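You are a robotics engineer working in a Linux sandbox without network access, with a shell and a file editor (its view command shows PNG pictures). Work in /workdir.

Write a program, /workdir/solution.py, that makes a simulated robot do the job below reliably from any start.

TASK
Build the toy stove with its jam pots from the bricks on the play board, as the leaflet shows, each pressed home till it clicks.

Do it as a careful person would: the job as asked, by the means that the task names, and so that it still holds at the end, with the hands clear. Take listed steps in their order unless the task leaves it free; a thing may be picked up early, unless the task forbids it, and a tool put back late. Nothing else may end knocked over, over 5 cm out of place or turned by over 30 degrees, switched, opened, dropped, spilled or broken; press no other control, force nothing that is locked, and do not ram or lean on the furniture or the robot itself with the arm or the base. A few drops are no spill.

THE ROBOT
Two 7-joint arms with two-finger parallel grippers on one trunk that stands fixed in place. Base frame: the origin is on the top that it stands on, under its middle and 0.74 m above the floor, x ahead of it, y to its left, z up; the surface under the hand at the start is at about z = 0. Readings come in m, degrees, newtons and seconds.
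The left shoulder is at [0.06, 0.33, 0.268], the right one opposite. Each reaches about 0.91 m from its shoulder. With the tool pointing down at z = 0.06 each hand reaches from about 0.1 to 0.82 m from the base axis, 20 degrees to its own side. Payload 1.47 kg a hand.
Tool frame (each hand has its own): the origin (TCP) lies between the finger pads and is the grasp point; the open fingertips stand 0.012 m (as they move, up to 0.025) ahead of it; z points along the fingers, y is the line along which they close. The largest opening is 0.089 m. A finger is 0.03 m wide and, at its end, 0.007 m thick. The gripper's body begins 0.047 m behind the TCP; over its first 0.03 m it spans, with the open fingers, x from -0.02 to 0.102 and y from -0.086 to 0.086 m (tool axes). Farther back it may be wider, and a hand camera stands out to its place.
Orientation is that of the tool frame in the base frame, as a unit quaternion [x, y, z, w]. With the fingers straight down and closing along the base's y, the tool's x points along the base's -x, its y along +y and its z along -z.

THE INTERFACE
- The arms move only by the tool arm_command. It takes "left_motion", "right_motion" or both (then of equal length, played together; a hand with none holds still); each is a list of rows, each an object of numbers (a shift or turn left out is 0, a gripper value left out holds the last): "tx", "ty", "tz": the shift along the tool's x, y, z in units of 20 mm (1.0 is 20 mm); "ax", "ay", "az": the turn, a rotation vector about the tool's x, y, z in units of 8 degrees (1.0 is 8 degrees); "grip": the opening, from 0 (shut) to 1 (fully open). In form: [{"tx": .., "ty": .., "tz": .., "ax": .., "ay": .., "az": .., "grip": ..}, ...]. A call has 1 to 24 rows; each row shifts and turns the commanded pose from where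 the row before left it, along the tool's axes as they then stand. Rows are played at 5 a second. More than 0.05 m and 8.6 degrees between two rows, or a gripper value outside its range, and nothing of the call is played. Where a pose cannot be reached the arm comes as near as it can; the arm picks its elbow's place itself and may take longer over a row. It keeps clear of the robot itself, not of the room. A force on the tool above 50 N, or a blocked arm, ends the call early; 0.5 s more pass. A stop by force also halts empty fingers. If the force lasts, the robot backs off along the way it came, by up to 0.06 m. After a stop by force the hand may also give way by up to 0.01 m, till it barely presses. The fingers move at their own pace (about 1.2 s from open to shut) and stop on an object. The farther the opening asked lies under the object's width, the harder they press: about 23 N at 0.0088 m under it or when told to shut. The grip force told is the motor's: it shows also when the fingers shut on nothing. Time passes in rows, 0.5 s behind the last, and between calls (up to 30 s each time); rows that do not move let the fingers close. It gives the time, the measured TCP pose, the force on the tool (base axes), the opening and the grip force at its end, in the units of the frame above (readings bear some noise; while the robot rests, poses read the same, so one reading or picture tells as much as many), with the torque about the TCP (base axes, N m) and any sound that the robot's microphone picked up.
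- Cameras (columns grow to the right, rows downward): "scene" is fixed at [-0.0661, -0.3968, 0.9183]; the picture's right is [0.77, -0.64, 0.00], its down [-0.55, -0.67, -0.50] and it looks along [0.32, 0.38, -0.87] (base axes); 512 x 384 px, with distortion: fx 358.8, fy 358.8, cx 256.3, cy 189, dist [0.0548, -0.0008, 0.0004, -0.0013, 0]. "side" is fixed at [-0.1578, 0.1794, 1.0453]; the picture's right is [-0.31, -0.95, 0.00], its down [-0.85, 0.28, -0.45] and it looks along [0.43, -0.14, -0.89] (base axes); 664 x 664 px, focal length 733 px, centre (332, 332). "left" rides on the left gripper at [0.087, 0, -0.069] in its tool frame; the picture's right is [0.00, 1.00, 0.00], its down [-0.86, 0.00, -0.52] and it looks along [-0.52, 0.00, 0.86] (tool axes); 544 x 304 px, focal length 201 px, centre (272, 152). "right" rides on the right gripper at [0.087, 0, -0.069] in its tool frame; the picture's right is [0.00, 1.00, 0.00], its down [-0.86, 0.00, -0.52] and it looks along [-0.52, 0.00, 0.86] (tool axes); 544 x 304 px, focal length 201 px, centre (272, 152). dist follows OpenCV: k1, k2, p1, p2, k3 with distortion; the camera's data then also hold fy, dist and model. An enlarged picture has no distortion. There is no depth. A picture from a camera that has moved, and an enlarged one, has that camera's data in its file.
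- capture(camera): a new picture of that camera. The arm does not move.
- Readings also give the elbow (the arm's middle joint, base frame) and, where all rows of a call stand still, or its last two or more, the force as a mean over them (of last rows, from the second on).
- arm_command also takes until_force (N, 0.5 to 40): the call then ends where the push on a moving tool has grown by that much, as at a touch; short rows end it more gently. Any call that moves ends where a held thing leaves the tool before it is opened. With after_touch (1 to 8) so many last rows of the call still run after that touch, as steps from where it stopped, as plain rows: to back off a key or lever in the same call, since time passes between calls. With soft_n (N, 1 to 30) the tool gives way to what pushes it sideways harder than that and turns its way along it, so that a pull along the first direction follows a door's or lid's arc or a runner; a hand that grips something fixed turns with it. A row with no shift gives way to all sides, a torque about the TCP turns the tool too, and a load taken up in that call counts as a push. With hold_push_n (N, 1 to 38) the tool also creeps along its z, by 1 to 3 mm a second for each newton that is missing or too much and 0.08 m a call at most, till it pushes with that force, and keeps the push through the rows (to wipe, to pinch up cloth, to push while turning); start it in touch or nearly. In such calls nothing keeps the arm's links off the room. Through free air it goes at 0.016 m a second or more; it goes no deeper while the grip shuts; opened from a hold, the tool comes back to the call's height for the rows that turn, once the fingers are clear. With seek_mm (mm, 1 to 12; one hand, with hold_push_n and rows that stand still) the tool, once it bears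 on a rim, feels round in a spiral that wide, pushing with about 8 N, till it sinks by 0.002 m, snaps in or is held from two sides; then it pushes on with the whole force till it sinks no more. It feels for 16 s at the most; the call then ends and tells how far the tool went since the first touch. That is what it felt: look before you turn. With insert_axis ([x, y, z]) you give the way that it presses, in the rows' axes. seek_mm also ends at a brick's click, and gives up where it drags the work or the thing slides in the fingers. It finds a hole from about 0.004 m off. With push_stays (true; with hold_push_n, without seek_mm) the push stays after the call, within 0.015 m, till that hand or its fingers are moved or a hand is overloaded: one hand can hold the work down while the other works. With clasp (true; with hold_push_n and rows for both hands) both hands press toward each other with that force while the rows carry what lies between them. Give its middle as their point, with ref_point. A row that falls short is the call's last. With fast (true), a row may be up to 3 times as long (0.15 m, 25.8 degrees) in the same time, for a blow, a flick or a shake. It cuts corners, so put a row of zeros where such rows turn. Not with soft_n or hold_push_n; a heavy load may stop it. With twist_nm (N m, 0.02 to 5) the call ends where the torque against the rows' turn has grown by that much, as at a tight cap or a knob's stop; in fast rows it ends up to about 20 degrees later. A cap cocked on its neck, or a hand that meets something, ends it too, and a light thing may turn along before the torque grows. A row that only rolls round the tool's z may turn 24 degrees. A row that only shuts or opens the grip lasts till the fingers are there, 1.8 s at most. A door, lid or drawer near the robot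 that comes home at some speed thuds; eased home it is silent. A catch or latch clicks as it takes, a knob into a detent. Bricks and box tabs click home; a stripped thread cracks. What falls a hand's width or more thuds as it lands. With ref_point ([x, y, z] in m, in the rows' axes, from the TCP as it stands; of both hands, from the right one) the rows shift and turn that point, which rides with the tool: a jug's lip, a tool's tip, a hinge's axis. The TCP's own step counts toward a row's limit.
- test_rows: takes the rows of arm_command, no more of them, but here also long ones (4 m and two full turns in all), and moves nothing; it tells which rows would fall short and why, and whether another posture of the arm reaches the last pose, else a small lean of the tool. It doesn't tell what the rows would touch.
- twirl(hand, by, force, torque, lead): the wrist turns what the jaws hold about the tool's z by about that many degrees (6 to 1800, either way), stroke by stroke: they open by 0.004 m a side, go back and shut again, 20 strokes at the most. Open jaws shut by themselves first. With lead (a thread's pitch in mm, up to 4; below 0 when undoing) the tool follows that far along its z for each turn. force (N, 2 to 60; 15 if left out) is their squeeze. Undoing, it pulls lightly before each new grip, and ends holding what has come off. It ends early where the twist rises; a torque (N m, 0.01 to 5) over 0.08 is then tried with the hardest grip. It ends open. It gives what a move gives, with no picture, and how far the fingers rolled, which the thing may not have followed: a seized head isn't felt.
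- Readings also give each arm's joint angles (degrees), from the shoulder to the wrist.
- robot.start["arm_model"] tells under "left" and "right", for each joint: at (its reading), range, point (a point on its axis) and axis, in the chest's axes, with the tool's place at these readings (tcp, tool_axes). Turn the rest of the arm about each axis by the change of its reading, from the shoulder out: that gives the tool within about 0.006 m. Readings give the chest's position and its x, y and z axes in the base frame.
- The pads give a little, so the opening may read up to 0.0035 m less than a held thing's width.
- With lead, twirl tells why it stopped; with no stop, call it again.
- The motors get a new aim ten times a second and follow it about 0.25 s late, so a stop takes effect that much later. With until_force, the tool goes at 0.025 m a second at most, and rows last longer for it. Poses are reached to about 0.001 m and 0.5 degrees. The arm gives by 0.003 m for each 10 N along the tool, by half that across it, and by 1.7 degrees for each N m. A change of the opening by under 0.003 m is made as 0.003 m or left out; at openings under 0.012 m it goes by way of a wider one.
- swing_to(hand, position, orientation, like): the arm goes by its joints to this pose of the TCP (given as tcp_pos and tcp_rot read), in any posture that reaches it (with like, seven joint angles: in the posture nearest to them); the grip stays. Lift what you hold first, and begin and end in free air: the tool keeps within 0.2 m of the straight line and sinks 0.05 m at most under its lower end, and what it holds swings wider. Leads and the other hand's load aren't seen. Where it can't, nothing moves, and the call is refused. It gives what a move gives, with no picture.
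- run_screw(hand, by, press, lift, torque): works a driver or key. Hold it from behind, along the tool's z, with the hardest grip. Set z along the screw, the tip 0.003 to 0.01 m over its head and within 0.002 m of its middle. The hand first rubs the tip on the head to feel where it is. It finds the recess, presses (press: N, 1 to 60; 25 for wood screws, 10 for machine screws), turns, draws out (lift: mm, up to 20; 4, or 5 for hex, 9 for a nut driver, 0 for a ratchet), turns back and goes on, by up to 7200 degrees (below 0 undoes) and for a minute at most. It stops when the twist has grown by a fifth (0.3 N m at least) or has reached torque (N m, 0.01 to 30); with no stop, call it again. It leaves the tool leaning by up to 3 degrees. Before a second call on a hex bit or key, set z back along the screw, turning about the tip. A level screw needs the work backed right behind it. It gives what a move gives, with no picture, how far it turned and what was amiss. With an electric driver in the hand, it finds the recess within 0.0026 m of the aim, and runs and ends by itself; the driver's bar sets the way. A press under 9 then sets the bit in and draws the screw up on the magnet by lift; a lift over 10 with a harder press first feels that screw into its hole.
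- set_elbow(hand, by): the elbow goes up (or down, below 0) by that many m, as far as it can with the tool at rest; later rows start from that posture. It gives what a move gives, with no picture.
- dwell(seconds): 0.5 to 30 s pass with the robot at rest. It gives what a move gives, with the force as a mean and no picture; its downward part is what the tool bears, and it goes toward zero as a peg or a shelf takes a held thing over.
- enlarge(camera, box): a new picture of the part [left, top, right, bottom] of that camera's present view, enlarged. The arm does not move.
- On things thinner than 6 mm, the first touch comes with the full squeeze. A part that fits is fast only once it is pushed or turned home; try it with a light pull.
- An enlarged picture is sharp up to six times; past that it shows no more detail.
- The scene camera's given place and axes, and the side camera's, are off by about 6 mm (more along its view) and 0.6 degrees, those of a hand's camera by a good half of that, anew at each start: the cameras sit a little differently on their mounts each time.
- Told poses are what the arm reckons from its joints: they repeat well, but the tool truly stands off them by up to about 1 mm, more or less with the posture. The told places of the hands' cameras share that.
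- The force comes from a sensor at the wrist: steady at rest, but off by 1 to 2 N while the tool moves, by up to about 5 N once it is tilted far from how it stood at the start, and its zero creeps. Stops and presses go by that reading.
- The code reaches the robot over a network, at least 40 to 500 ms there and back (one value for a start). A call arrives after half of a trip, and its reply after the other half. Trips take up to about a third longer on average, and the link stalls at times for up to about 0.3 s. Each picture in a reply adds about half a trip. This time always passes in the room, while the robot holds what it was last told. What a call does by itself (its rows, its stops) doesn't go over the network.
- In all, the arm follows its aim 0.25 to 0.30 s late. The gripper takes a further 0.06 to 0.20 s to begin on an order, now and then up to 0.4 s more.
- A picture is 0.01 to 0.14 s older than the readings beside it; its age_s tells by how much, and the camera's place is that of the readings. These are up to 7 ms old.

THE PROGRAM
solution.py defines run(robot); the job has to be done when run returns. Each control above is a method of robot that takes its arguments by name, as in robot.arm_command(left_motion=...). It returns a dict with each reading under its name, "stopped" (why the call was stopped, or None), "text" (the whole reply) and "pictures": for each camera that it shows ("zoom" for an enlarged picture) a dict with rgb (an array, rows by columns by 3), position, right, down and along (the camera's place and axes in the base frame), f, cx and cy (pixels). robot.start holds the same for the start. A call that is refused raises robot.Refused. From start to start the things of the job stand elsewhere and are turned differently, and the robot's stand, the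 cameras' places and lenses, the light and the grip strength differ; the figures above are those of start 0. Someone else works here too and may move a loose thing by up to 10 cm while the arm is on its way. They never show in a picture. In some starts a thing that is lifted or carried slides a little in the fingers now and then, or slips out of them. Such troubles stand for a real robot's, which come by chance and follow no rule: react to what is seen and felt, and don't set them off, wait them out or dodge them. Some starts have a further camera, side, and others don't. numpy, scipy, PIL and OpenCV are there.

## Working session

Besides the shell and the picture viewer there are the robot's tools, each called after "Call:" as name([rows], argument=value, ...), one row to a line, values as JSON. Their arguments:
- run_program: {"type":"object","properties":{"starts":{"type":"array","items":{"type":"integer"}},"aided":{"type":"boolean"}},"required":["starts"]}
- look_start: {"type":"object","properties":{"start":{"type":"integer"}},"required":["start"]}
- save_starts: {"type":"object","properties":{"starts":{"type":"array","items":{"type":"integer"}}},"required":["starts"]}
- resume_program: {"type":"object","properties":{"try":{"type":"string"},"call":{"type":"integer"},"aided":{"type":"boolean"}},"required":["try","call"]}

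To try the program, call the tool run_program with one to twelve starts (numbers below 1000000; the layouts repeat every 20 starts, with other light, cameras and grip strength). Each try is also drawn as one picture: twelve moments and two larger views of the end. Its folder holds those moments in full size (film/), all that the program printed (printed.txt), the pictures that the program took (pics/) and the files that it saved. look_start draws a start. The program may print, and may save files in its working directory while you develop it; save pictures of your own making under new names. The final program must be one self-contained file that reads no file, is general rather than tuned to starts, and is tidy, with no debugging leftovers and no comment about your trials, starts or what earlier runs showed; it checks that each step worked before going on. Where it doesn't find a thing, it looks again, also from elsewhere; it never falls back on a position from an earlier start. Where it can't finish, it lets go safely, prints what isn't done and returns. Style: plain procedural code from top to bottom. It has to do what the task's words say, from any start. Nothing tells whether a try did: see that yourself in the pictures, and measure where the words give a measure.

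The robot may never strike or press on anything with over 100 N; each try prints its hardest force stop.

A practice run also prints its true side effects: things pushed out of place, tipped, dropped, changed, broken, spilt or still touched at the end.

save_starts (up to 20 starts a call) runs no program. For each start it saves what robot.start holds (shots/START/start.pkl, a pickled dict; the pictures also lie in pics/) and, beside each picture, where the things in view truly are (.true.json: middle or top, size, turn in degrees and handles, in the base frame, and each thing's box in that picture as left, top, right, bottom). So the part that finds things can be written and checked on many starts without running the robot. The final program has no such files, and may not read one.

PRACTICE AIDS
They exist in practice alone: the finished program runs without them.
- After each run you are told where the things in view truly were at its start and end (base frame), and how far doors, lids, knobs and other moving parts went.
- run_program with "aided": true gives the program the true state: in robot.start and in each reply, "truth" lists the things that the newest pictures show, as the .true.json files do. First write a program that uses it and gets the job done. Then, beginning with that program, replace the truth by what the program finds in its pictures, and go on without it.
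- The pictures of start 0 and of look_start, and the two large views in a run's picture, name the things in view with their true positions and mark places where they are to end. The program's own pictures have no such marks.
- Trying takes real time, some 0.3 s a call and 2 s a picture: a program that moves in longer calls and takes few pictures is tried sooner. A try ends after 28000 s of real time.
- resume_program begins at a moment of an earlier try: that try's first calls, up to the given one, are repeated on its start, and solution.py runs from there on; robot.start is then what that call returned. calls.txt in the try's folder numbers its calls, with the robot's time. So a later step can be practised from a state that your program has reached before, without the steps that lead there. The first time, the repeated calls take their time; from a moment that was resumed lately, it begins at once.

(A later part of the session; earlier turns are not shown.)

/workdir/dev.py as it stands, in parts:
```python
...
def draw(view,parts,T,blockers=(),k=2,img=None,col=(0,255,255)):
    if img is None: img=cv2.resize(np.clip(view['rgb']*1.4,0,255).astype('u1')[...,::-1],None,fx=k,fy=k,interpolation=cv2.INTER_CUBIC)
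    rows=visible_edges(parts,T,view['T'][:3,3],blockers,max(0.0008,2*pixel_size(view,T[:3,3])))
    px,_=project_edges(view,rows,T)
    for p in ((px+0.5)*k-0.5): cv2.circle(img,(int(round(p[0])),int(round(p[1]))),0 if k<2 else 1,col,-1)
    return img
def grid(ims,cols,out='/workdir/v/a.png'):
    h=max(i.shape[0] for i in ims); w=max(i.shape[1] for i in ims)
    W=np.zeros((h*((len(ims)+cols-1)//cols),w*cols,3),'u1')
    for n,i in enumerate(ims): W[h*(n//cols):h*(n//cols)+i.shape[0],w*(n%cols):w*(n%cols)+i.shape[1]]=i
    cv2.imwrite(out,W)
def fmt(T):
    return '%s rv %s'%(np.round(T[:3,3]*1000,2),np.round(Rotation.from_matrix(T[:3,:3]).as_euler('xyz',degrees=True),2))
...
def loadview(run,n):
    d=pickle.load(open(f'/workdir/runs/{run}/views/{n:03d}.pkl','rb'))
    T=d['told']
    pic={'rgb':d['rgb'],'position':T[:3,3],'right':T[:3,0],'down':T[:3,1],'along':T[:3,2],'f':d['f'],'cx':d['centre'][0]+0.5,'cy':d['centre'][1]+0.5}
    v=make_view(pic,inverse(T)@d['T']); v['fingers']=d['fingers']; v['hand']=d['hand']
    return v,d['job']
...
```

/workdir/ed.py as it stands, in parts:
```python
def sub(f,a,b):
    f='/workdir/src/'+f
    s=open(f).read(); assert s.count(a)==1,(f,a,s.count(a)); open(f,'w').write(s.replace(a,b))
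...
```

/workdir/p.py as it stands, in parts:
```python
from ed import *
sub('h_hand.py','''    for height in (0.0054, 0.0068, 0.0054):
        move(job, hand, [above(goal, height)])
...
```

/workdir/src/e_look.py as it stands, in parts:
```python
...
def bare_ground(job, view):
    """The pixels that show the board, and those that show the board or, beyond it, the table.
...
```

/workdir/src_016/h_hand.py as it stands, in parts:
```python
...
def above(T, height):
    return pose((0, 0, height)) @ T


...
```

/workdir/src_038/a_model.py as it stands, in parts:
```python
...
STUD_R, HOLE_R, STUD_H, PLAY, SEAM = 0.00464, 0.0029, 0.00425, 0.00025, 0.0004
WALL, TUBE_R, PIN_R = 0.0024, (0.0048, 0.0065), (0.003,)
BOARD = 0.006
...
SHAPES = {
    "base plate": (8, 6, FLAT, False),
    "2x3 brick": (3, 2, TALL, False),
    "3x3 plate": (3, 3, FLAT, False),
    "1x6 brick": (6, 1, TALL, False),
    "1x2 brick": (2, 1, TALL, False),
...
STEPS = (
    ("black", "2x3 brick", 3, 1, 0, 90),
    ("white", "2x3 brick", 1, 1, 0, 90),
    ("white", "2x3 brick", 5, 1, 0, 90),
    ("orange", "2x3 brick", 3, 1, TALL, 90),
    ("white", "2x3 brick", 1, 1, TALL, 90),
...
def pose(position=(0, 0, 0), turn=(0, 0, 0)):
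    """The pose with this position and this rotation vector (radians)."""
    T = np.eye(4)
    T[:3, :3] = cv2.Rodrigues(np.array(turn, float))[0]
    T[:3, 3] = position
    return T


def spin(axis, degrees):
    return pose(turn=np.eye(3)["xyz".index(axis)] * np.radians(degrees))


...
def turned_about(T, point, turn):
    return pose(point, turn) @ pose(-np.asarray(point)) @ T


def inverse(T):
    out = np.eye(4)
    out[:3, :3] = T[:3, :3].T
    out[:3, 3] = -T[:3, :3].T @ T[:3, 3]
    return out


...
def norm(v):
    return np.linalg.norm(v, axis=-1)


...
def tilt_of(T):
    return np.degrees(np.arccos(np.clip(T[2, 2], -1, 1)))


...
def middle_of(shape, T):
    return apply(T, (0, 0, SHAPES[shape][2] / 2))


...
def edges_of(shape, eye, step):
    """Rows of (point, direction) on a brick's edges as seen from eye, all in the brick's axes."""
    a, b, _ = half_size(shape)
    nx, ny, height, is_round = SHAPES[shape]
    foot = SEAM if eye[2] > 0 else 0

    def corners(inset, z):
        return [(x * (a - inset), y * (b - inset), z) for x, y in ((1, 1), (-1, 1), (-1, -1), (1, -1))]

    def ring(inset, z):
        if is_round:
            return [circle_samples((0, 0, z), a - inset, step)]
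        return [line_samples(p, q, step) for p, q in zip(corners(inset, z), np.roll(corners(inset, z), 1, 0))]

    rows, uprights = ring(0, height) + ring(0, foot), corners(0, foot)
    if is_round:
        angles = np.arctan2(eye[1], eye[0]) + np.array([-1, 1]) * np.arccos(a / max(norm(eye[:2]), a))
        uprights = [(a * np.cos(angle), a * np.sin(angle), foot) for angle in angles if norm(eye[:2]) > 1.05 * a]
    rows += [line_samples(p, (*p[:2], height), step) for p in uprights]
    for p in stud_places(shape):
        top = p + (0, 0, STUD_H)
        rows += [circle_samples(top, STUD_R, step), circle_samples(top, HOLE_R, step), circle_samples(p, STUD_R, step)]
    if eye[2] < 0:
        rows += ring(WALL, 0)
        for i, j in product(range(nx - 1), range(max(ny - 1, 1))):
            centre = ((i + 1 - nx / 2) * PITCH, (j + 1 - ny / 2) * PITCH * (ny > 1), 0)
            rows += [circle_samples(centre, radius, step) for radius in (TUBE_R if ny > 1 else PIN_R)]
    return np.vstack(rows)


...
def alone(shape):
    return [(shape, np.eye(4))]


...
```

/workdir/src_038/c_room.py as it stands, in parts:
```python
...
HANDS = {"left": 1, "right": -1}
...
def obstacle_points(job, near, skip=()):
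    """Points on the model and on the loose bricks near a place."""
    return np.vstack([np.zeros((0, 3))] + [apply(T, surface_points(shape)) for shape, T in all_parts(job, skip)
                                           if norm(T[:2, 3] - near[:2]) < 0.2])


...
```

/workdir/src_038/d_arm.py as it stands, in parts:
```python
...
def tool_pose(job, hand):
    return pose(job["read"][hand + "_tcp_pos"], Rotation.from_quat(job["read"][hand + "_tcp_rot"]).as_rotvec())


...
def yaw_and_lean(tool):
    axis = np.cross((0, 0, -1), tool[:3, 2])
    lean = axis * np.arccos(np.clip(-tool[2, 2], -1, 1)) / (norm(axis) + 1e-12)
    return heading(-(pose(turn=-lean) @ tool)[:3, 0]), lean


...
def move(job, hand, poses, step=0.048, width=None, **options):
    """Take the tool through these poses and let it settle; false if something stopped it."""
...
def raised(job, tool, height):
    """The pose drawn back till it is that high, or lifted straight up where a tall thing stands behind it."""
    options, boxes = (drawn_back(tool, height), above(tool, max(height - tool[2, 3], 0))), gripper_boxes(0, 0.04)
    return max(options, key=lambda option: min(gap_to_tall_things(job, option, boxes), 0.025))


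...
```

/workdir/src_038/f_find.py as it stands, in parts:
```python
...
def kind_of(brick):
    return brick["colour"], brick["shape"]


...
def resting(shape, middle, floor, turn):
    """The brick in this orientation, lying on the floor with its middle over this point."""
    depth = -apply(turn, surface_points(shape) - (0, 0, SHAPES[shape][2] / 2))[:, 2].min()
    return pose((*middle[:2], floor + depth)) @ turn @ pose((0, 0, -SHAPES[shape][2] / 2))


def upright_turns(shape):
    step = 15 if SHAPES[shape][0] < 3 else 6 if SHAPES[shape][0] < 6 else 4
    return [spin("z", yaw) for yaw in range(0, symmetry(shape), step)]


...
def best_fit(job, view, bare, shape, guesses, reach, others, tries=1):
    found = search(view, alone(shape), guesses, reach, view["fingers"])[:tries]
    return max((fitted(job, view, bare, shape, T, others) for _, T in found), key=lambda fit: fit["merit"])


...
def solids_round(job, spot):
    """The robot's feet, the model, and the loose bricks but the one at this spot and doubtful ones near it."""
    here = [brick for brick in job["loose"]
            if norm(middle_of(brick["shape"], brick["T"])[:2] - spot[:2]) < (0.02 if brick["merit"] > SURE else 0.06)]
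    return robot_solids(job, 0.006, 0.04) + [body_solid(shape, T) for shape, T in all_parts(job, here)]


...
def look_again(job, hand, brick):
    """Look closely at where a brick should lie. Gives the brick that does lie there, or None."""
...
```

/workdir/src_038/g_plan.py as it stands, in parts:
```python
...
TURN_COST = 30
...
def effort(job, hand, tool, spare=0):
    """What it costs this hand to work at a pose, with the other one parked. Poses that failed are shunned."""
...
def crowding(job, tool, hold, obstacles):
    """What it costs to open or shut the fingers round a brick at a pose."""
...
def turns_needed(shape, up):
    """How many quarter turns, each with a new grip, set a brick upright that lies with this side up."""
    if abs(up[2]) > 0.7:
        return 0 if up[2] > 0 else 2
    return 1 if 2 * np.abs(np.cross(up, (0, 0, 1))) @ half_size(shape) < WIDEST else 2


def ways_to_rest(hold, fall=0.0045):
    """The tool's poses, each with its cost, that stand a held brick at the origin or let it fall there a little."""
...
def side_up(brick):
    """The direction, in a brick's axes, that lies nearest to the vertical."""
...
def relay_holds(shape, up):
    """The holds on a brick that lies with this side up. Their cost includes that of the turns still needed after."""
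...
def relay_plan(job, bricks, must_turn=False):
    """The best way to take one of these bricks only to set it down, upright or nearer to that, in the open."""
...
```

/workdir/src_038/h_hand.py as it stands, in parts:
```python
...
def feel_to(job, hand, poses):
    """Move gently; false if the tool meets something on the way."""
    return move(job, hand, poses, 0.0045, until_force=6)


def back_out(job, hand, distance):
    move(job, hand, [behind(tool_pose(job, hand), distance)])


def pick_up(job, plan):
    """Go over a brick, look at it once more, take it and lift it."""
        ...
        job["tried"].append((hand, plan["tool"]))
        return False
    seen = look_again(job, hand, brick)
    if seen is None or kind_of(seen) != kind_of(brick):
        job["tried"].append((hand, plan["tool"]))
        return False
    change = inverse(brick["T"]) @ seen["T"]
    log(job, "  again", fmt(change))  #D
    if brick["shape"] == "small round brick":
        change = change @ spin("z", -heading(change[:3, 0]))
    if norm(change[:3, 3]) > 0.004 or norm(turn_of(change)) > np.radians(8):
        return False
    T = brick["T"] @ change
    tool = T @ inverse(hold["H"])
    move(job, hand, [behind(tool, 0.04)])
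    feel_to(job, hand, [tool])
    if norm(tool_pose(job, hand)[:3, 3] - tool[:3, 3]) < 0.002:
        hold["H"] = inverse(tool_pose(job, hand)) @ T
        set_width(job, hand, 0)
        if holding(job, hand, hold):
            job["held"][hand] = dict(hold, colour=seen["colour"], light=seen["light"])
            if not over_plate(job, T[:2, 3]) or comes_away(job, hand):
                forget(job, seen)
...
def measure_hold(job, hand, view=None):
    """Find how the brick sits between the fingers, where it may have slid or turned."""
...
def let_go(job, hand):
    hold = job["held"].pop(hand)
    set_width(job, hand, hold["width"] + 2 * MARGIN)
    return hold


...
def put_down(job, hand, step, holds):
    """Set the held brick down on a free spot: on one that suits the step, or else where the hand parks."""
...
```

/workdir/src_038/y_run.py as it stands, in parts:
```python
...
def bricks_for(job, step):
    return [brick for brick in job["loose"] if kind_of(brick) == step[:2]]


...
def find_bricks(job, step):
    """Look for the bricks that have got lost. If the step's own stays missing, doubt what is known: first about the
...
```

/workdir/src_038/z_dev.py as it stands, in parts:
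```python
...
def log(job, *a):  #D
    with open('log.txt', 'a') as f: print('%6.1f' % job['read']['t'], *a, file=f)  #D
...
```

View /workdir/v/a.png

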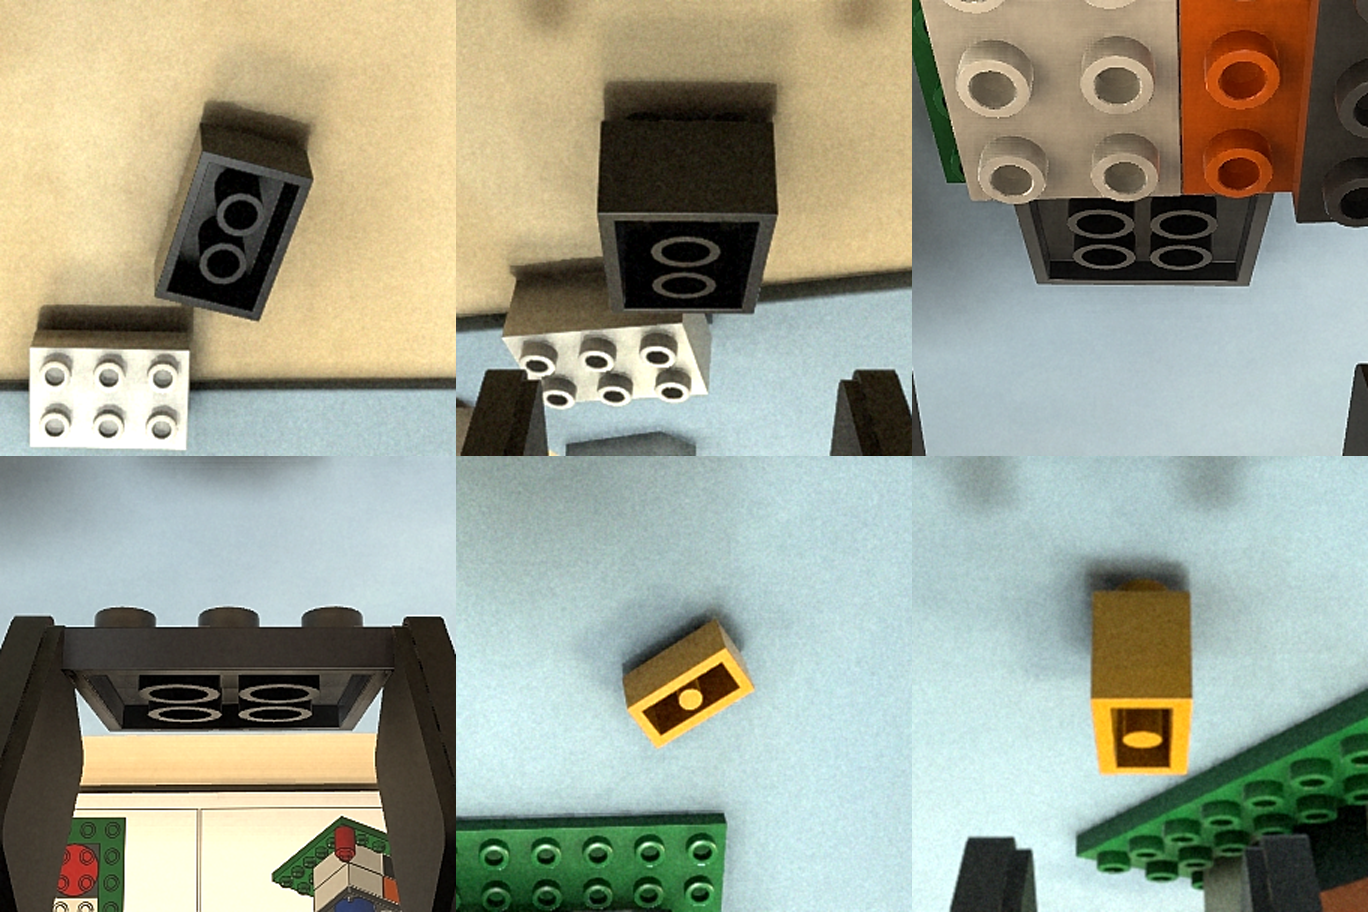

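```bash
cd /workdir && python3 - <<'EOF'
from ed import *
sub('a_model.py','''WALL, TUBE_R, PIN_R = 0.0024, (0.0048, 0.0065), (0.003,)''','''WALL, ROUND_WALL, TUBE_R, PIN_R = 0.0024, 0.0031, (0.0048, 0.0065), (0.003,)''')
sub('a_model.py','''    if eye[2] < 0:
        rows += ring(WALL, 0)
''','''    if eye[2] < 0 and is_round:
        rows += ring(ROUND_WALL, 0)
    elif eye[2] < 0:
        rows += ring(WALL, 0)
''')
EOF
cat > t15.py <<'EOF'
from dev import *
import dev
dev.VERBOSE=False
job=pickle.load(open('runs/039_start101/job12.pkl','rb'))
ims=[]
for wall in (0.0029,0.0031,0.0033):
  dev.ROUND_WALL=wall
  print(wall)
  for n,spot in ((100,(278,-222)),(101,(279,-221)),(104,(398,46)),(105,(398,46)),(108,(399,79)),(109,(398,79)),(112,(461,57)),(113,(461,57)),(116,(367,127)),(118,(367,127)),(119,(367,127))):
    v,j=loadview('039_start101',n); job.update(j); job['loose']=[b for b in job['loose'] if b['colour']!='red']
    spot=np.array([*spot,12])/1000; bare=bare_ground(job,v)[1]
    g=[resting('round plate',spot,0.006,t@spin('x',180)) for t in upright_turns('round plate')]
    f=best_fit(job,v,bare,'round plate',g,0.015,solids_round(job,spot),2)
    print(n,fmt(f['raw']),'tilt %.1f m%.2f q%.2f odd %.2f'%(tilt_of(f['raw']),f['merit'],f['quality'],f['odd']),f['colour'],f['tone'])
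    if wall==0.0031: ims.append(draw(v,alone('round plate'),f['raw'],k=2)[100:500,340:750])
grid(ims,4)
EOF
python3 t15.py
```

```text
0.0029
100 [ 277.62 -223.69   14.28] rv [-179.41   -0.11    0.75] tilt 179.4 m0.75 q0.84 odd 0.21 red [ 0.66  0.8  -0.32 -2.73]
101 [ 279.76 -223.59   15.71] rv [179.97  -0.19  35.78] tilt 179.8 m0.82 q0.89 odd 0.18 red [ 1.34  1.84 -0.62 -3.01]
104 [398.35  46.12  14.41] rv [179.8    0.56   1.65] tilt 179.4 m0.77 q0.84 odd 0.17 red [ 1.41  1.49 -0.62 -2.68]
105 [397.26  46.47  16.05] rv [179.02   0.83  49.06] tilt 178.7 m0.81 q0.90 odd 0.23 red [ 0.99  1.09 -0.52 -2.66]
108 [398.16  81.91  15.88] rv [-179.94    0.26   -0.24] tilt 179.7 m0.82 q0.89 odd 0.17 red [ 1.05  2.03 -0.57 -3.29]
109 [398.11  79.64  15.64] rv [179.43   0.89  11.56] tilt 178.9 m0.82 q0.90 odd 0.21 red [ 1.28  1.36 -0.58 -2.74]
112 [461.21  57.43  14.81] rv [-178.45    1.97   -2.8 ] tilt 177.5 m0.93 q0.97 odd 0.09 red [ 0.66  0.84 -0.39 -1.22]
113 [461.33  56.77  15.4 ] rv [-179.48   -0.95   44.94] tilt 178.9 m0.87 q0.95 odd 0.20 red [ 0.97  1.08 -0.49 -2.3 ]
116 [367.36 126.26  13.37] rv [179.05   0.22  58.17] tilt 179.0 m-0.03 q0.98 odd 0.03 None [ 0.29  0.38 -0.24 -0.61]
118 [368.21 127.38  14.76] rv [-179.91    0.26   55.95] tilt 179.7 m0.79 q0.84 odd 0.14 red [ 1.51  1.57 -0.6  -2.59]
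119 [367.27 126.1   15.67] rv [-179.3    -0.59   46.79] tilt 179.1 m0.84 q0.92 odd 0.20 red [ 1.01  1.1  -0.51 -2.68]
0.0031
100 [ 277.88 -222.99   15.26] rv [-179.56   -0.13   -0.16] tilt 179.5 m0.76 q0.85 odd 0.21 red [ 0.66  0.8  -0.32 -2.73]
101 [ 279.74 -223.14   15.96] rv [179.85  -0.13  34.89] tilt 179.8 m0.83 q0.90 odd 0.17 red [ 1.33  1.82 -0.62 -3.01]
104 [397.88  45.98  15.31] rv [-179.93    0.26    1.68] tilt 179.7 m0.78 q0.85 odd 0.17 red [ 1.41  1.48 -0.62 -2.68]
105 [397.26  46.35  16.36] rv [179.47   0.42  34.35] tilt 179.3 m0.83 q0.91 odd 0.21 red [ 0.99  1.09 -0.52 -2.65]
108 [398.15  81.44  16.05] rv [-179.81    0.31   -0.2 ] tilt 179.6 m0.82 q0.89 odd 0.16 red [ 1.04  2.01 -0.57 -3.29]
109 [398.    79.42  16.2 ] rv [179.74   0.6   11.62] tilt 179.3 m0.83 q0.91 odd 0.20 red [ 1.28  1.36 -0.58 -2.74]
112 [461.01  57.39  15.79] rv [-177.48   -6.96   -0.71] tilt 172.6 m0.94 q0.97 odd 0.08 red [ 0.66  0.84 -0.39 -1.22]
113 [461.35  56.96  15.99] rv [-179.61   -0.54   45.06] tilt 179.3 m0.87 q0.94 odd 0.18 red [ 0.98  1.08 -0.49 -2.3 ]
116 [367.38 126.29  13.66] rv [177.85   0.53  46.59] tilt 177.8 m-0.03 q0.98 odd 0.03 None [ 0.29  0.38 -0.24 -0.61]
118 [367.86 127.04  15.56] rv [179.81  -0.22  55.82] tilt 179.7 m0.79 q0.85 odd 0.15 red [ 1.51  1.57 -0.6  -2.59]
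119 [367.3  126.37  16.31] rv [-179.34   -0.28   44.64] tilt 179.3 m0.85 q0.92 odd 0.19 red [ 1.01  1.1  -0.51 -2.67]
0.0033
100 [ 277.81 -223.14   15.09] rv [-179.86   -0.08   33.35] tilt 179.8 m0.76 q0.83 odd 0.20 red [ 0.66  0.8  -0.32 -2.73]
101 [ 279.73 -223.08   15.97] rv [179.64  -0.12  34.84] tilt 179.6 m0.83 q0.90 odd 0.17 red [ 1.33  1.82 -0.62 -3.01]
104 [397.78  45.94  15.48] rv [-179.66   -0.01    1.85] tilt 179.7 m0.78 q0.85 odd 0.16 red [ 1.41  1.48 -0.62 -2.68]
105 [397.27  46.24  16.72] rv [179.27   0.48  35.46] tilt 179.1 m0.79 q0.86 odd 0.19 red [ 0.99  1.1  -0.52 -2.65]
108 [398.16  81.32  16.09] rv [-179.63    0.36   -0.06] tilt 179.5 m0.82 q0.89 odd 0.16 red [ 1.04  2.01 -0.56 -3.29]
109 [397.97  79.32  16.52] rv [179.83   0.64  11.68] tilt 179.3 m0.82 q0.90 odd 0.19 red [ 1.28  1.36 -0.58 -2.74]
112 [461.24  57.44  15.97] rv [-178.22    0.98   44.57] tilt 178.0 m0.83 q0.86 odd 0.08 red [ 0.67  0.84 -0.39 -1.22]
113 [461.37  56.99  16.24] rv [-179.41   -0.63   38.02] tilt 179.1 m0.82 q0.88 odd 0.15 red [ 0.98  1.08 -0.49 -2.3 ]
116 [367.51 126.53  13.07] rv [174.51   8.44  46.05] tilt 169.9 m-0.09 q0.92 odd 0.04 None [ 0.29  0.38 -0.24 -0.61]
118 [367.72 126.93  15.8 ] rv [179.38  -0.82  55.65] tilt 179.0 m0.78 q0.83 odd 0.14 red [ 1.51  1.57 -0.6  -2.59]
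119 [367.31 126.53  16.83] rv [-179.34   -0.77   37.21] tilt 179.0 m0.80 q0.87 odd 0.17 red [ 1.01  1.1  -0.51 -2.67]
```

View /workdir/v/a.png

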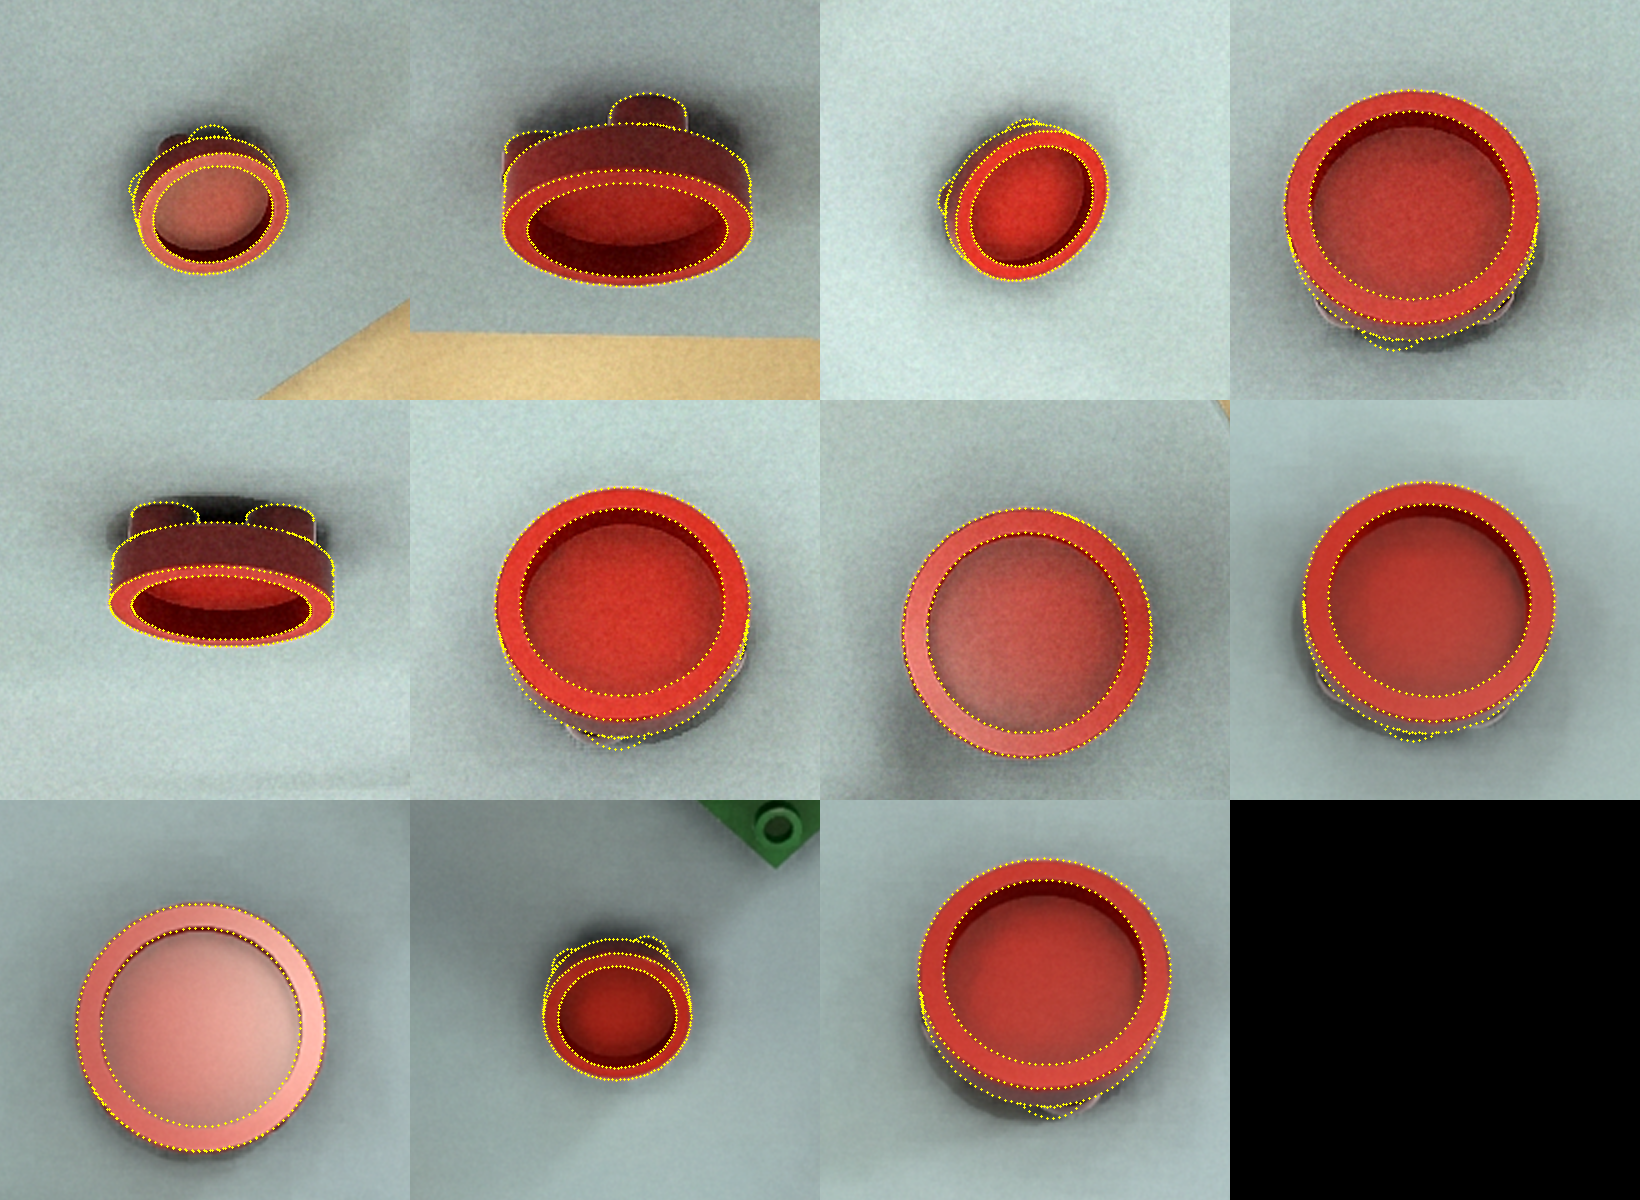

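```bash
cd /workdir && python3 - <<'EOF'
from ed import *
sub('h_hand.py','''    if brick["shape"] == "small round brick":
        change =''','''    if brick["shape"] == "small round brick" or (SHAPES[brick["shape"]][3] and plan["placing"] is None):
        change =''')
sub('h_hand.py','''    T = brick["T"] @ change
    tool = T @ inverse(hold["H"])
''','''    T, tool = seen["T"], brick["T"] @ change @ inverse(hold["H"])
''')
EOF
cat > e7.py <<'EOF'

_turns_needed = turns_needed
def aim_for(target):
    """target: 1 upright, -1 upside down, 0 on its side"""
    global turns_needed
    if target == 1: turns_needed = _turns_needed
    elif target == -1: turns_needed = lambda shape, up: _turns_needed(shape, -np.asarray(up, float))
    else: turns_needed = lambda shape, up: int(abs(up[2]) > 0.7)
    relay_holds.cache_clear()

VARIANT = None
def set_down(job, hand, tool):
    feel_to(job, hand, [tool])
    hold = job["held"][hand]
    T = tool_pose(job, hand) @ hold["H"]
    if VARIANT and 60 < tilt_of(T) < 120:
        depth, draw, turn = VARIANT
        move(job, hand, [above(tool_pose(job, hand), -0.008)], 0.0013, until_force=4)
        tool = tool_pose(job, hand)
        T = tool @ hold["H"]
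        way = -T[:3, 2] * (1, 1, 0); way /= norm(way)
        mid = middle_of(hold["shape"], T)
        log(job, "  TOUCH", fmt(T), "mid", np.round(mid * 1000, 1))
        move(job, hand, [above(tool, -depth)], 0.0013)
        for k in (1, 2, 3):
            goal = pose(k / 3 * draw * way + (0, 0, -depth - 0.0004 * k)) @ turned_about(tool, mid, np.cross(way, (0, 0, 1)) * np.radians(turn) * k / 3)
            move(job, hand, [goal], 0.002, until_force=25)
            measure_hold(job, hand)
            log(job, "  TILT %.1f" % tilt_of(tool_pose(job, hand) @ hold["H"]), np.round(1000 * middle_of(hold["shape"], tool_pose(job, hand) @ hold["H"]), 1))
        T = tool_pose(job, hand) @ hold["H"]
    job["used"].append(T[:2, 3])
    hold = let_go(job, hand)
    back_out(job, hand, 0.06)
    look_again(job, hand, dict(hold, T=T))

def one_turn(job, step, target):
    aim_for(target)
    job["tried"], job["used"] = [], []
    for _ in range(5):
        if not find_bricks(job, step): return
        plan = relay_plan(job, bricks_for(job, step)[:1], must_turn=True)
        if plan is None: log(job, "NO PLAN"); return
        log(job, "plan", plan["hand"], "cost %.2f" % plan["cost"], "tool", fmt(plan["tool"]), "H", fmt(plan["hold"]["H"]))
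        if pick_up(job, plan):
            put_down(job, plan["hand"], step, ())
            if plan["hand"] in job["held"]:
                job["held"].pop(plan["hand"]); log(job, "LOST"); job["last seen"] = tool_pose(job, plan["hand"])[:3, 3]
                move(job, plan["hand"], [raised(job, tool_pose(job, plan["hand"]), 0.15)])
            break
    find_bricks(job, step)
    print(step[:2], "aim", target, VARIANT, "->", [round(tilt_of(b["T"])) for b in bricks_for(job, step)])

def _run(robot):
    global VARIANT
    job = pickle.load(open("/workdir/runs/039_start101/job12.pkl", "rb"))
    job.update(pickle.load(open("/workdir/runs/039_start101/views/108.pkl", "rb"))["job"])
    job.update(robot=robot, read=robot.start, busy="right", used=[])
    job["loose"] = [b for b in job["loose"] if b["shape"] != "round plate" or b["colour"] != "red"]
    step = STEPS[11]
    look_again(job, "right", {"colour": "red", "shape": "round plate", "T": pose((0.398, 0.081, 0.0166)) @ spin("x", 180)})
    for variant in ((0.002, 0.012, 0), (0.003, 0.012, 10)):
        for _ in range(2):
            if tilt_of(bricks_for(job, step)[0]["T"]) < 30:
                VARIANT = None
                one_turn(job, step, -1)
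        VARIANT = variant
        one_turn(job, step, 1)
EOF
./exp.sh e7.py
```

```text
(no output)
```

Call:
resume_program(try="039_start101", call=491)

```text
start 101: the program ran to its end; ended at 735 s after 25 calls; force stops 0; side effects: none; picture: runs/040_start101/film.png
truly, at the start (base frame, m): green base plate middle [0.278, 0.059, 0.011], turned -88.0 degrees; black two-by-three brick middle [0.427, 0.349, 0.018], turned -168.0 degrees; white two-by-three brick middle [0.209, 0.423, 0.015], turned 87.0 degrees; white two-by-three brick middle [0.576, 0.347, 0.012], turned 173.0 degrees; orange two-by-three brick middle [0.378, 0.083, 0.018], turned -52.0 degrees; white two-by-three brick middle [0.292, 0.198, 0.018], turned -126.0 degrees; white two-by-three brick middle [0.397, 0.192, 0.018], turned -34.0 degrees; dark grey three-by-three building plate middle [0.33, -0.335, 0.005], turned 85.0 degrees; dark grey three-by-three building plate middle [0.283, -0.068, 0.011], turned 42.0 degrees; white one-by-six brick middle [0.094, -0.093, 0.012], turned -137.0 degrees; purple round brick middle [0.221, -0.16, 0.018], turned 105.0 degrees; blue round brick middle [0.55, 0.405, 0.012], turned -38.0 degrees; red round plate middle [0.259, -0.339, 0.005], turned 108.0 degrees; blue round brick middle [0.297, 0.267, 0.018], turned 55.0 degrees; yellow one-by-two brick middle [0.193, 0.07, 0.016], turned -172.0 degrees; black round plate middle [0.12, -0.166, 0.005], turned 164.0 degrees
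truly, at the end (base frame, m): green base plate middle [0.276, 0.061, 0.011], turned -88.0 degrees; black two-by-three brick middle [0.268, 0.061, 0.024], turned -178.0 degrees; white two-by-three brick middle [0.269, 0.029, 0.043], turned 2.0 degrees; white two-by-three brick middle [0.267, 0.093, 0.043], turned 2.0 degrees; orange two-by-three brick middle [0.268, 0.061, 0.043], turned -178.0 degrees; white two-by-three brick middle [0.269, 0.029, 0.024], turned -178.0 degrees; white two-by-three brick middle [0.267, 0.093, 0.024], turned -178.0 degrees; dark grey three-by-three building plate middle [0.269, 0.037, 0.056], turned 92.0 degrees; dark grey three-by-three building plate middle [0.267, 0.085, 0.056], turned -178.0 degrees; white one-by-six brick middle [0.284, 0.061, 0.069], turned 92.0 degrees; purple round brick middle [0.259, 0.093, 0.069], turned -88.0 degrees; blue round brick middle [0.55, 0.405, 0.012], turned -38.0 degrees; red round plate middle [0.398, -0.012, 0.022], turned 176.0 degrees; blue round brick middle [0.261, 0.029, 0.069], turned -88.0 degrees; yellow one-by-two brick middle [0.194, 0.07, 0.016], turned -172.0 degrees; black round plate middle [0.12, -0.166, 0.005], turned 164.0 degrees
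('red', 'round plate') aim 1 (0.002, 0.012, 0) -> [92]
```

```bash
cd /workdir && grep -v "elbow\|lifted" runs/040_start101/log.txt | cut -c1-230
```

```text
 702.6     picture 98 right zoom 4.1
 702.6   found red round plate [398.3  79.9  16.7] [-179.9    0.2   -0.3] raw z 16.1 m 0.86 [ 1.01  2.04 -0.55 -3.25]
 702.6 plan right cost 40.12 tool [392.2  69.2  33.9] [-179.5  -55.    59.3] H [-7.   0.  19.9] [-51.  -24.2  71.7]
 709.1     > r 24  [368.   26.5  69.1] yaw -120.6 lean 54.9 F [-1.2, 0.1, 2.0] w 39.6 0 [  48    9   -1  146  158   31 -168]
 709.1     picture 99 right zoom 3.7
 709.1   found red round plate [397.9  79.3  16.7] [179.9   0.3   1.7] raw z 15.8 m 0.79 [ 1.29  1.38 -0.58 -2.69]
 709.1   again [-0.3  0.6 -0. ] [-0.2 -0.1 -2. ]
 710.5     > r 2  [374.6  40.9  56.9] yaw -120.0 lean 54.8 F [-1.0, 0.3, 1.8] w 39.6 0 [  52   13   -5  143  158   32 -168]
 713.1     > r 10 {'until_force': 6} [391.5  68.5  33.5] yaw -120.5 lean 54.7 F [-1.4, 0.4, 1.7] w 39.6 0 [  57   22   -9  136  160   34 -166]
 714.3     > r 1  [391.5  68.5  33.4] yaw -120.5 lean 54.7 F [-1.5, 0.4, 1.7] w 31.5 28 [  57   22   -9  136  160   34 -166]
 715.3     > r 2  [386.9  59.6  64.5] yaw -120.5 lean 55.0 F [-1.1, 0.0, 1.8] w 31.5 28 [  57   15   -9  138  158   30 -165]
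 716.5     > r 3  [376.6  42.5 130.1] yaw -120.6 lean 54.9 F [-1.1, 0.1, 1.6] w 31.5 28 [  57    2   -8  142  152   20 -160]
 716.5     picture 100 right zoom 3.3
 716.5   hold [-0.8 -0.1  0. ] [1.2 0.4 1.2] q 0.90 H [-6.7 -0.5 19.6] [-49.5 -24.4  70.6]
 722.4     > r 23  [397.5 -24.4  60.9] yaw 90.1 lean 36.0 F [-0.9, 0.1, 0.7] w 31.5 28 [ 45  10 -10 141  80  31  54]
 722.4     picture 101 right zoom 3.3
 722.4   hold [ 0.1 -0.3  0.3] [0.3 0.4 0.4] q 0.86 H [-6.7 -0.5 20. ] [-49.2 -23.8  70.6]
 724.6     > r 7 {'until_force': 6} [396.6 -24.5  36.1] yaw 89.7 lean 36.6 F [-0.8, -0.1, 0.9] w 31.5 29 [ 48  15 -12 139  87  32  47]
 726.0     > r 8 {'until_force': 4} [396.9 -24.8  34.9] yaw 89.6 lean 36.5 F [-0.8, -0.3, 1.2] w 31.5 28 [ 48  15 -12 139  88  32  46] stopped in row 4 (right hand): the force on the tool changed by as much as was asked; the comma
 726.0   TOUCH [397.6  -7.5  22.8] [ 90.2  30.4 179.8] mid [397.6  -4.3  22.8]
 727.2     > r 3  [396.8 -24.6  34.8] yaw 89.7 lean 37.1 F [-2.1, -1.1, 6.0] w 31.5 28 [ 47  15 -12 139  88  32  46]
 728.6     > r 4 {'until_force': 25} [396.7 -24.5  34.9] yaw 89.9 lean 36.9 F [-1.6, 4.5, 7.9] w 31.5 28 [ 47  15 -12 139  88  32  46]
 728.6     picture 102 right zoom 3.3
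 728.6   hold [-0.1 -0.1 -0.1] [ 0.2  0.6 -1. ] q 0.82 H [-6.6 -0.6 20. ] [-48.6 -24.2  69.4]
 728.6   TILT 90.2 [397.4  -4.   22.9]
 730.5     > r 6 {'until_force': 25} [397.4 -29.6  34.9] yaw 89.7 lean 37.3 F [-1.4, 9.2, 11.7] w 31.5 28 [ 47  15 -12 140  88  33  45]
 730.5     picture 103 right zoom 3.3
 730.5   hold [0.2 0.2 0.4] [0.  0.7 0.2] q 0.82 H [-6.9 -0.4 20.2] [-48.4 -23.6  69. ]
 730.5   TILT 90.2 [397.9  -8.7  23. ]
 732.3     > r 5 {'until_force': 25} [398.  -34.3  35. ] yaw 89.5 lean 36.7 F [-1.9, 12.1, 16.9] w 31.5 28 [ 47  14 -13 140  87  32  46]
 732.3     picture 104 right zoom 3.3
 732.3   hold [ 0.2 -0.2 -0.2] [0.2 0.8 0.2] q 0.81 H [-6.6 -0.3 20.3] [-48.  -22.9  68.4]
 732.3   TILT 91.4 [398.5 -13.7  22.6]
 734.1     > r 1  [397.7 -35.2  34.8] yaw 89.6 lean 36.4 F [-0.8, 0.3, 0.9] w 39.6 0 [ 46  14 -13 140  87  32  46]
 735.4     > r 3  [395.3 -79.2  73.3] yaw 89.1 lean 35.1 F [-0.9, -0.1, 0.6] w 39.6 0 [ 44   3 -16 147  72  32  55]
 735.4     picture 105 right zoom 3.8
 735.4   found red round plate [398.9 -16.6  22. ] [  92.7   27.3 -177.5] raw z 21.9 m 0.84 [ 0.68  0.93 -0.47 -2.43]
 735.4 NO PLAN
```

```bash
cd /workdir && cat > t16.py <<'EOF'
from dev import *
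import dev
job=pickle.load(open('runs/039_start101/job12.pkl','rb'))
v,j=loadview('040_start101',105); job.update(j); job['tried']=[]; job['used']=[]
T=pose((0.3989,-0.0166,0.022),Rotation.from_euler('xyz',(92.7,27.3,-177.5),degrees=True).as_rotvec())
b={'shape':'round plate','colour':'red','T':T,'merit':.8}
job['loose']=[x for x in job['loose'] if kind_of(x)!=kind_of(b)]+[b]
print(side_up(b))
hs=relay_holds('round plate',side_up(b))
print(len(hs))
for c,h in hs[:12]:
    tool=T@inverse(h['H'])
    print('%.1f'%c,fmt(h['H']),'w%.1f'%(1000*h['width']),'lean %.0f'%np.degrees(norm(yaw_and_lean(tool)[1])),[round(effort(job,hand,tool),1) for hand in HANDS],crowding(job,tool,h,obstacle_points(job,T[:3,3],[b])),[(round(r,1)) for r,_ in ways_to_rest(h)])
for shape in SHAPES:
    if shape=='base plate': continue
    for up in ((0,0,-1.),(1.,0,0),(0,1.,0),(0.707,0.707,0)):
        if up[0]==0.707 and not SHAPES[shape][3]: continue
        hs=relay_holds(shape,up); lim=TURN_COST*turns_needed(shape,up)
        print(shape,up,'turns',turns_needed(shape,up),'n',len(hs),'useful',sum(c<lim for c,_ in hs),'best %.1f'%hs[0][0] if hs else None)
EOF
python3 t16.py
```

```text
(np.float64(-0.423), np.float64(0.906), np.float64(0.0))
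438
10.3 [-10.99   0.    25.31] rv [-127.7   -20.28  -75.01] w31.5 lean 37 [np.float64(0.2), np.float64(1.2)] inf [30, np.float64(2.4)]
14.0 [-4.82  0.   27.87] rv [-147.61  -14.04  -69.07] w31.5 lean 57 [np.float64(0.1), np.float64(inf)] inf [np.float64(2.6)]
14.0 [ 4.82  0.   27.87] rv [-147.61  -14.04  110.93] w31.5 lean 57 [np.float64(0.1), np.float64(inf)] inf [30, np.float64(2.6)]
32.1 [-5.33  0.   13.51] rv [-90.   -25.03 -90.  ] w31.5 lean 3 [np.float64(1.3), np.float64(0.2)] 0 [30]
32.1 [ 5.32 -0.   13.51] rv [-90.   -25.03  90.  ] w31.5 lean 3 [np.float64(0.5), np.float64(1.0)] 0 [30]
32.3 [-5.33  0.   17.01] rv [-90.   -25.03 -90.  ] w31.5 lean 3 [np.float64(1.3), np.float64(0.2)] 0 [30]
32.3 [ 5.32 -0.   17.01] rv [-90.   -25.03  90.  ] w31.5 lean 3 [np.float64(0.5), np.float64(1.0)] 0 [30]
32.3 [-5.33  0.   10.31] rv [-90.   -25.03 -90.  ] w31.5 lean 3 [np.float64(1.3), np.float64(0.2)] inf [30]
32.3 [ 5.32 -0.   10.31] rv [-90.   -25.03  90.  ] w31.5 lean 3 [np.float64(0.5), np.float64(1.0)] inf [30]
32.3 [-9.33  0.   13.51] rv [-90.   -25.03 -90.  ] w31.5 lean 3 [np.float64(1.2), np.float64(0.2)] 0 [30]
32.3 [-1.33  0.   13.51] rv [-90.   -25.03 -90.  ] w31.5 lean 3 [np.float64(1.4), np.float64(0.2)] 0 [30]
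32.3 [ 1.32 -0.   13.51] rv [-90.   -25.03  90.  ] w31.5 lean 3 [np.float64(0.5), np.float64(1.0)] 0 [30]
2x3 brick (0, 0, -1.0) turns 2 n 1448 useful 454 best 34.9
2x3 brick (1.0, 0, 0) turns 1 n 1276 useful 56 best 5.3
2x3 brick (0, 1.0, 0) turns 1 n 1356 useful 56 best 5.5
3x3 plate (0, 0, -1.0) turns 2 n 664 useful 228 best 36.6
3x3 plate (1.0, 0, 0) turns 1 n 1246 useful 16 best 8.3
3x3 plate (0, 1.0, 0) turns 1 n 1246 useful 16 best 8.3
1x6 brick (0, 0, -1.0) turns 2 n 768 useful 340 best 34.9
1x6 brick (1.0, 0, 0) turns 1 n 666 useful 28 best 5.6
1x6 brick (0, 1.0, 0) turns 2 n 362 useful 126 best 36.1
1x2 brick (0, 0, -1.0) turns 2 n 1404 useful 324 best 35.0
1x2 brick (1.0, 0, 0) turns 1 n 1308 useful 76 best 5.1
1x2 brick (0, 1.0, 0) turns 1 n 819 useful 27 best 6.6
round brick (0, 0, -1.0) turns 2 n 2990 useful 584 best 35.4
round brick (1.0, 0, 0) turns 1 n 536 useful 30 best 6.5
round brick (0, 1.0, 0) turns 1 n 536 useful 30 best 6.5
round brick (0.707, 0.707, 0) turns 1 n 301 useful 47 best 5.7
round plate (0, 0, -1.0) turns 2 n 797 useful 76 best 40.1
round plate (1.0, 0, 0) turns 1 n 382 useful 1 best 12.4
round plate (0, 1.0, 0) turns 1 n 382 useful 1 best 12.4
round plate (0.707, 0.707, 0) turns 1 n 348 useful 8 best 9.5
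small round brick (0, 0, -1.0) turns 2 n 2802 useful 144 best 37.5
small round brick (1.0, 0, 0) turns 1 n 130 useful 3 best 11.6
small round brick (0, 1.0, 0) turns 1 n 130 useful 3 best 11.6
small round brick (0.707, 0.707, 0) turns 1 n 201 useful 7 best 9.6
```

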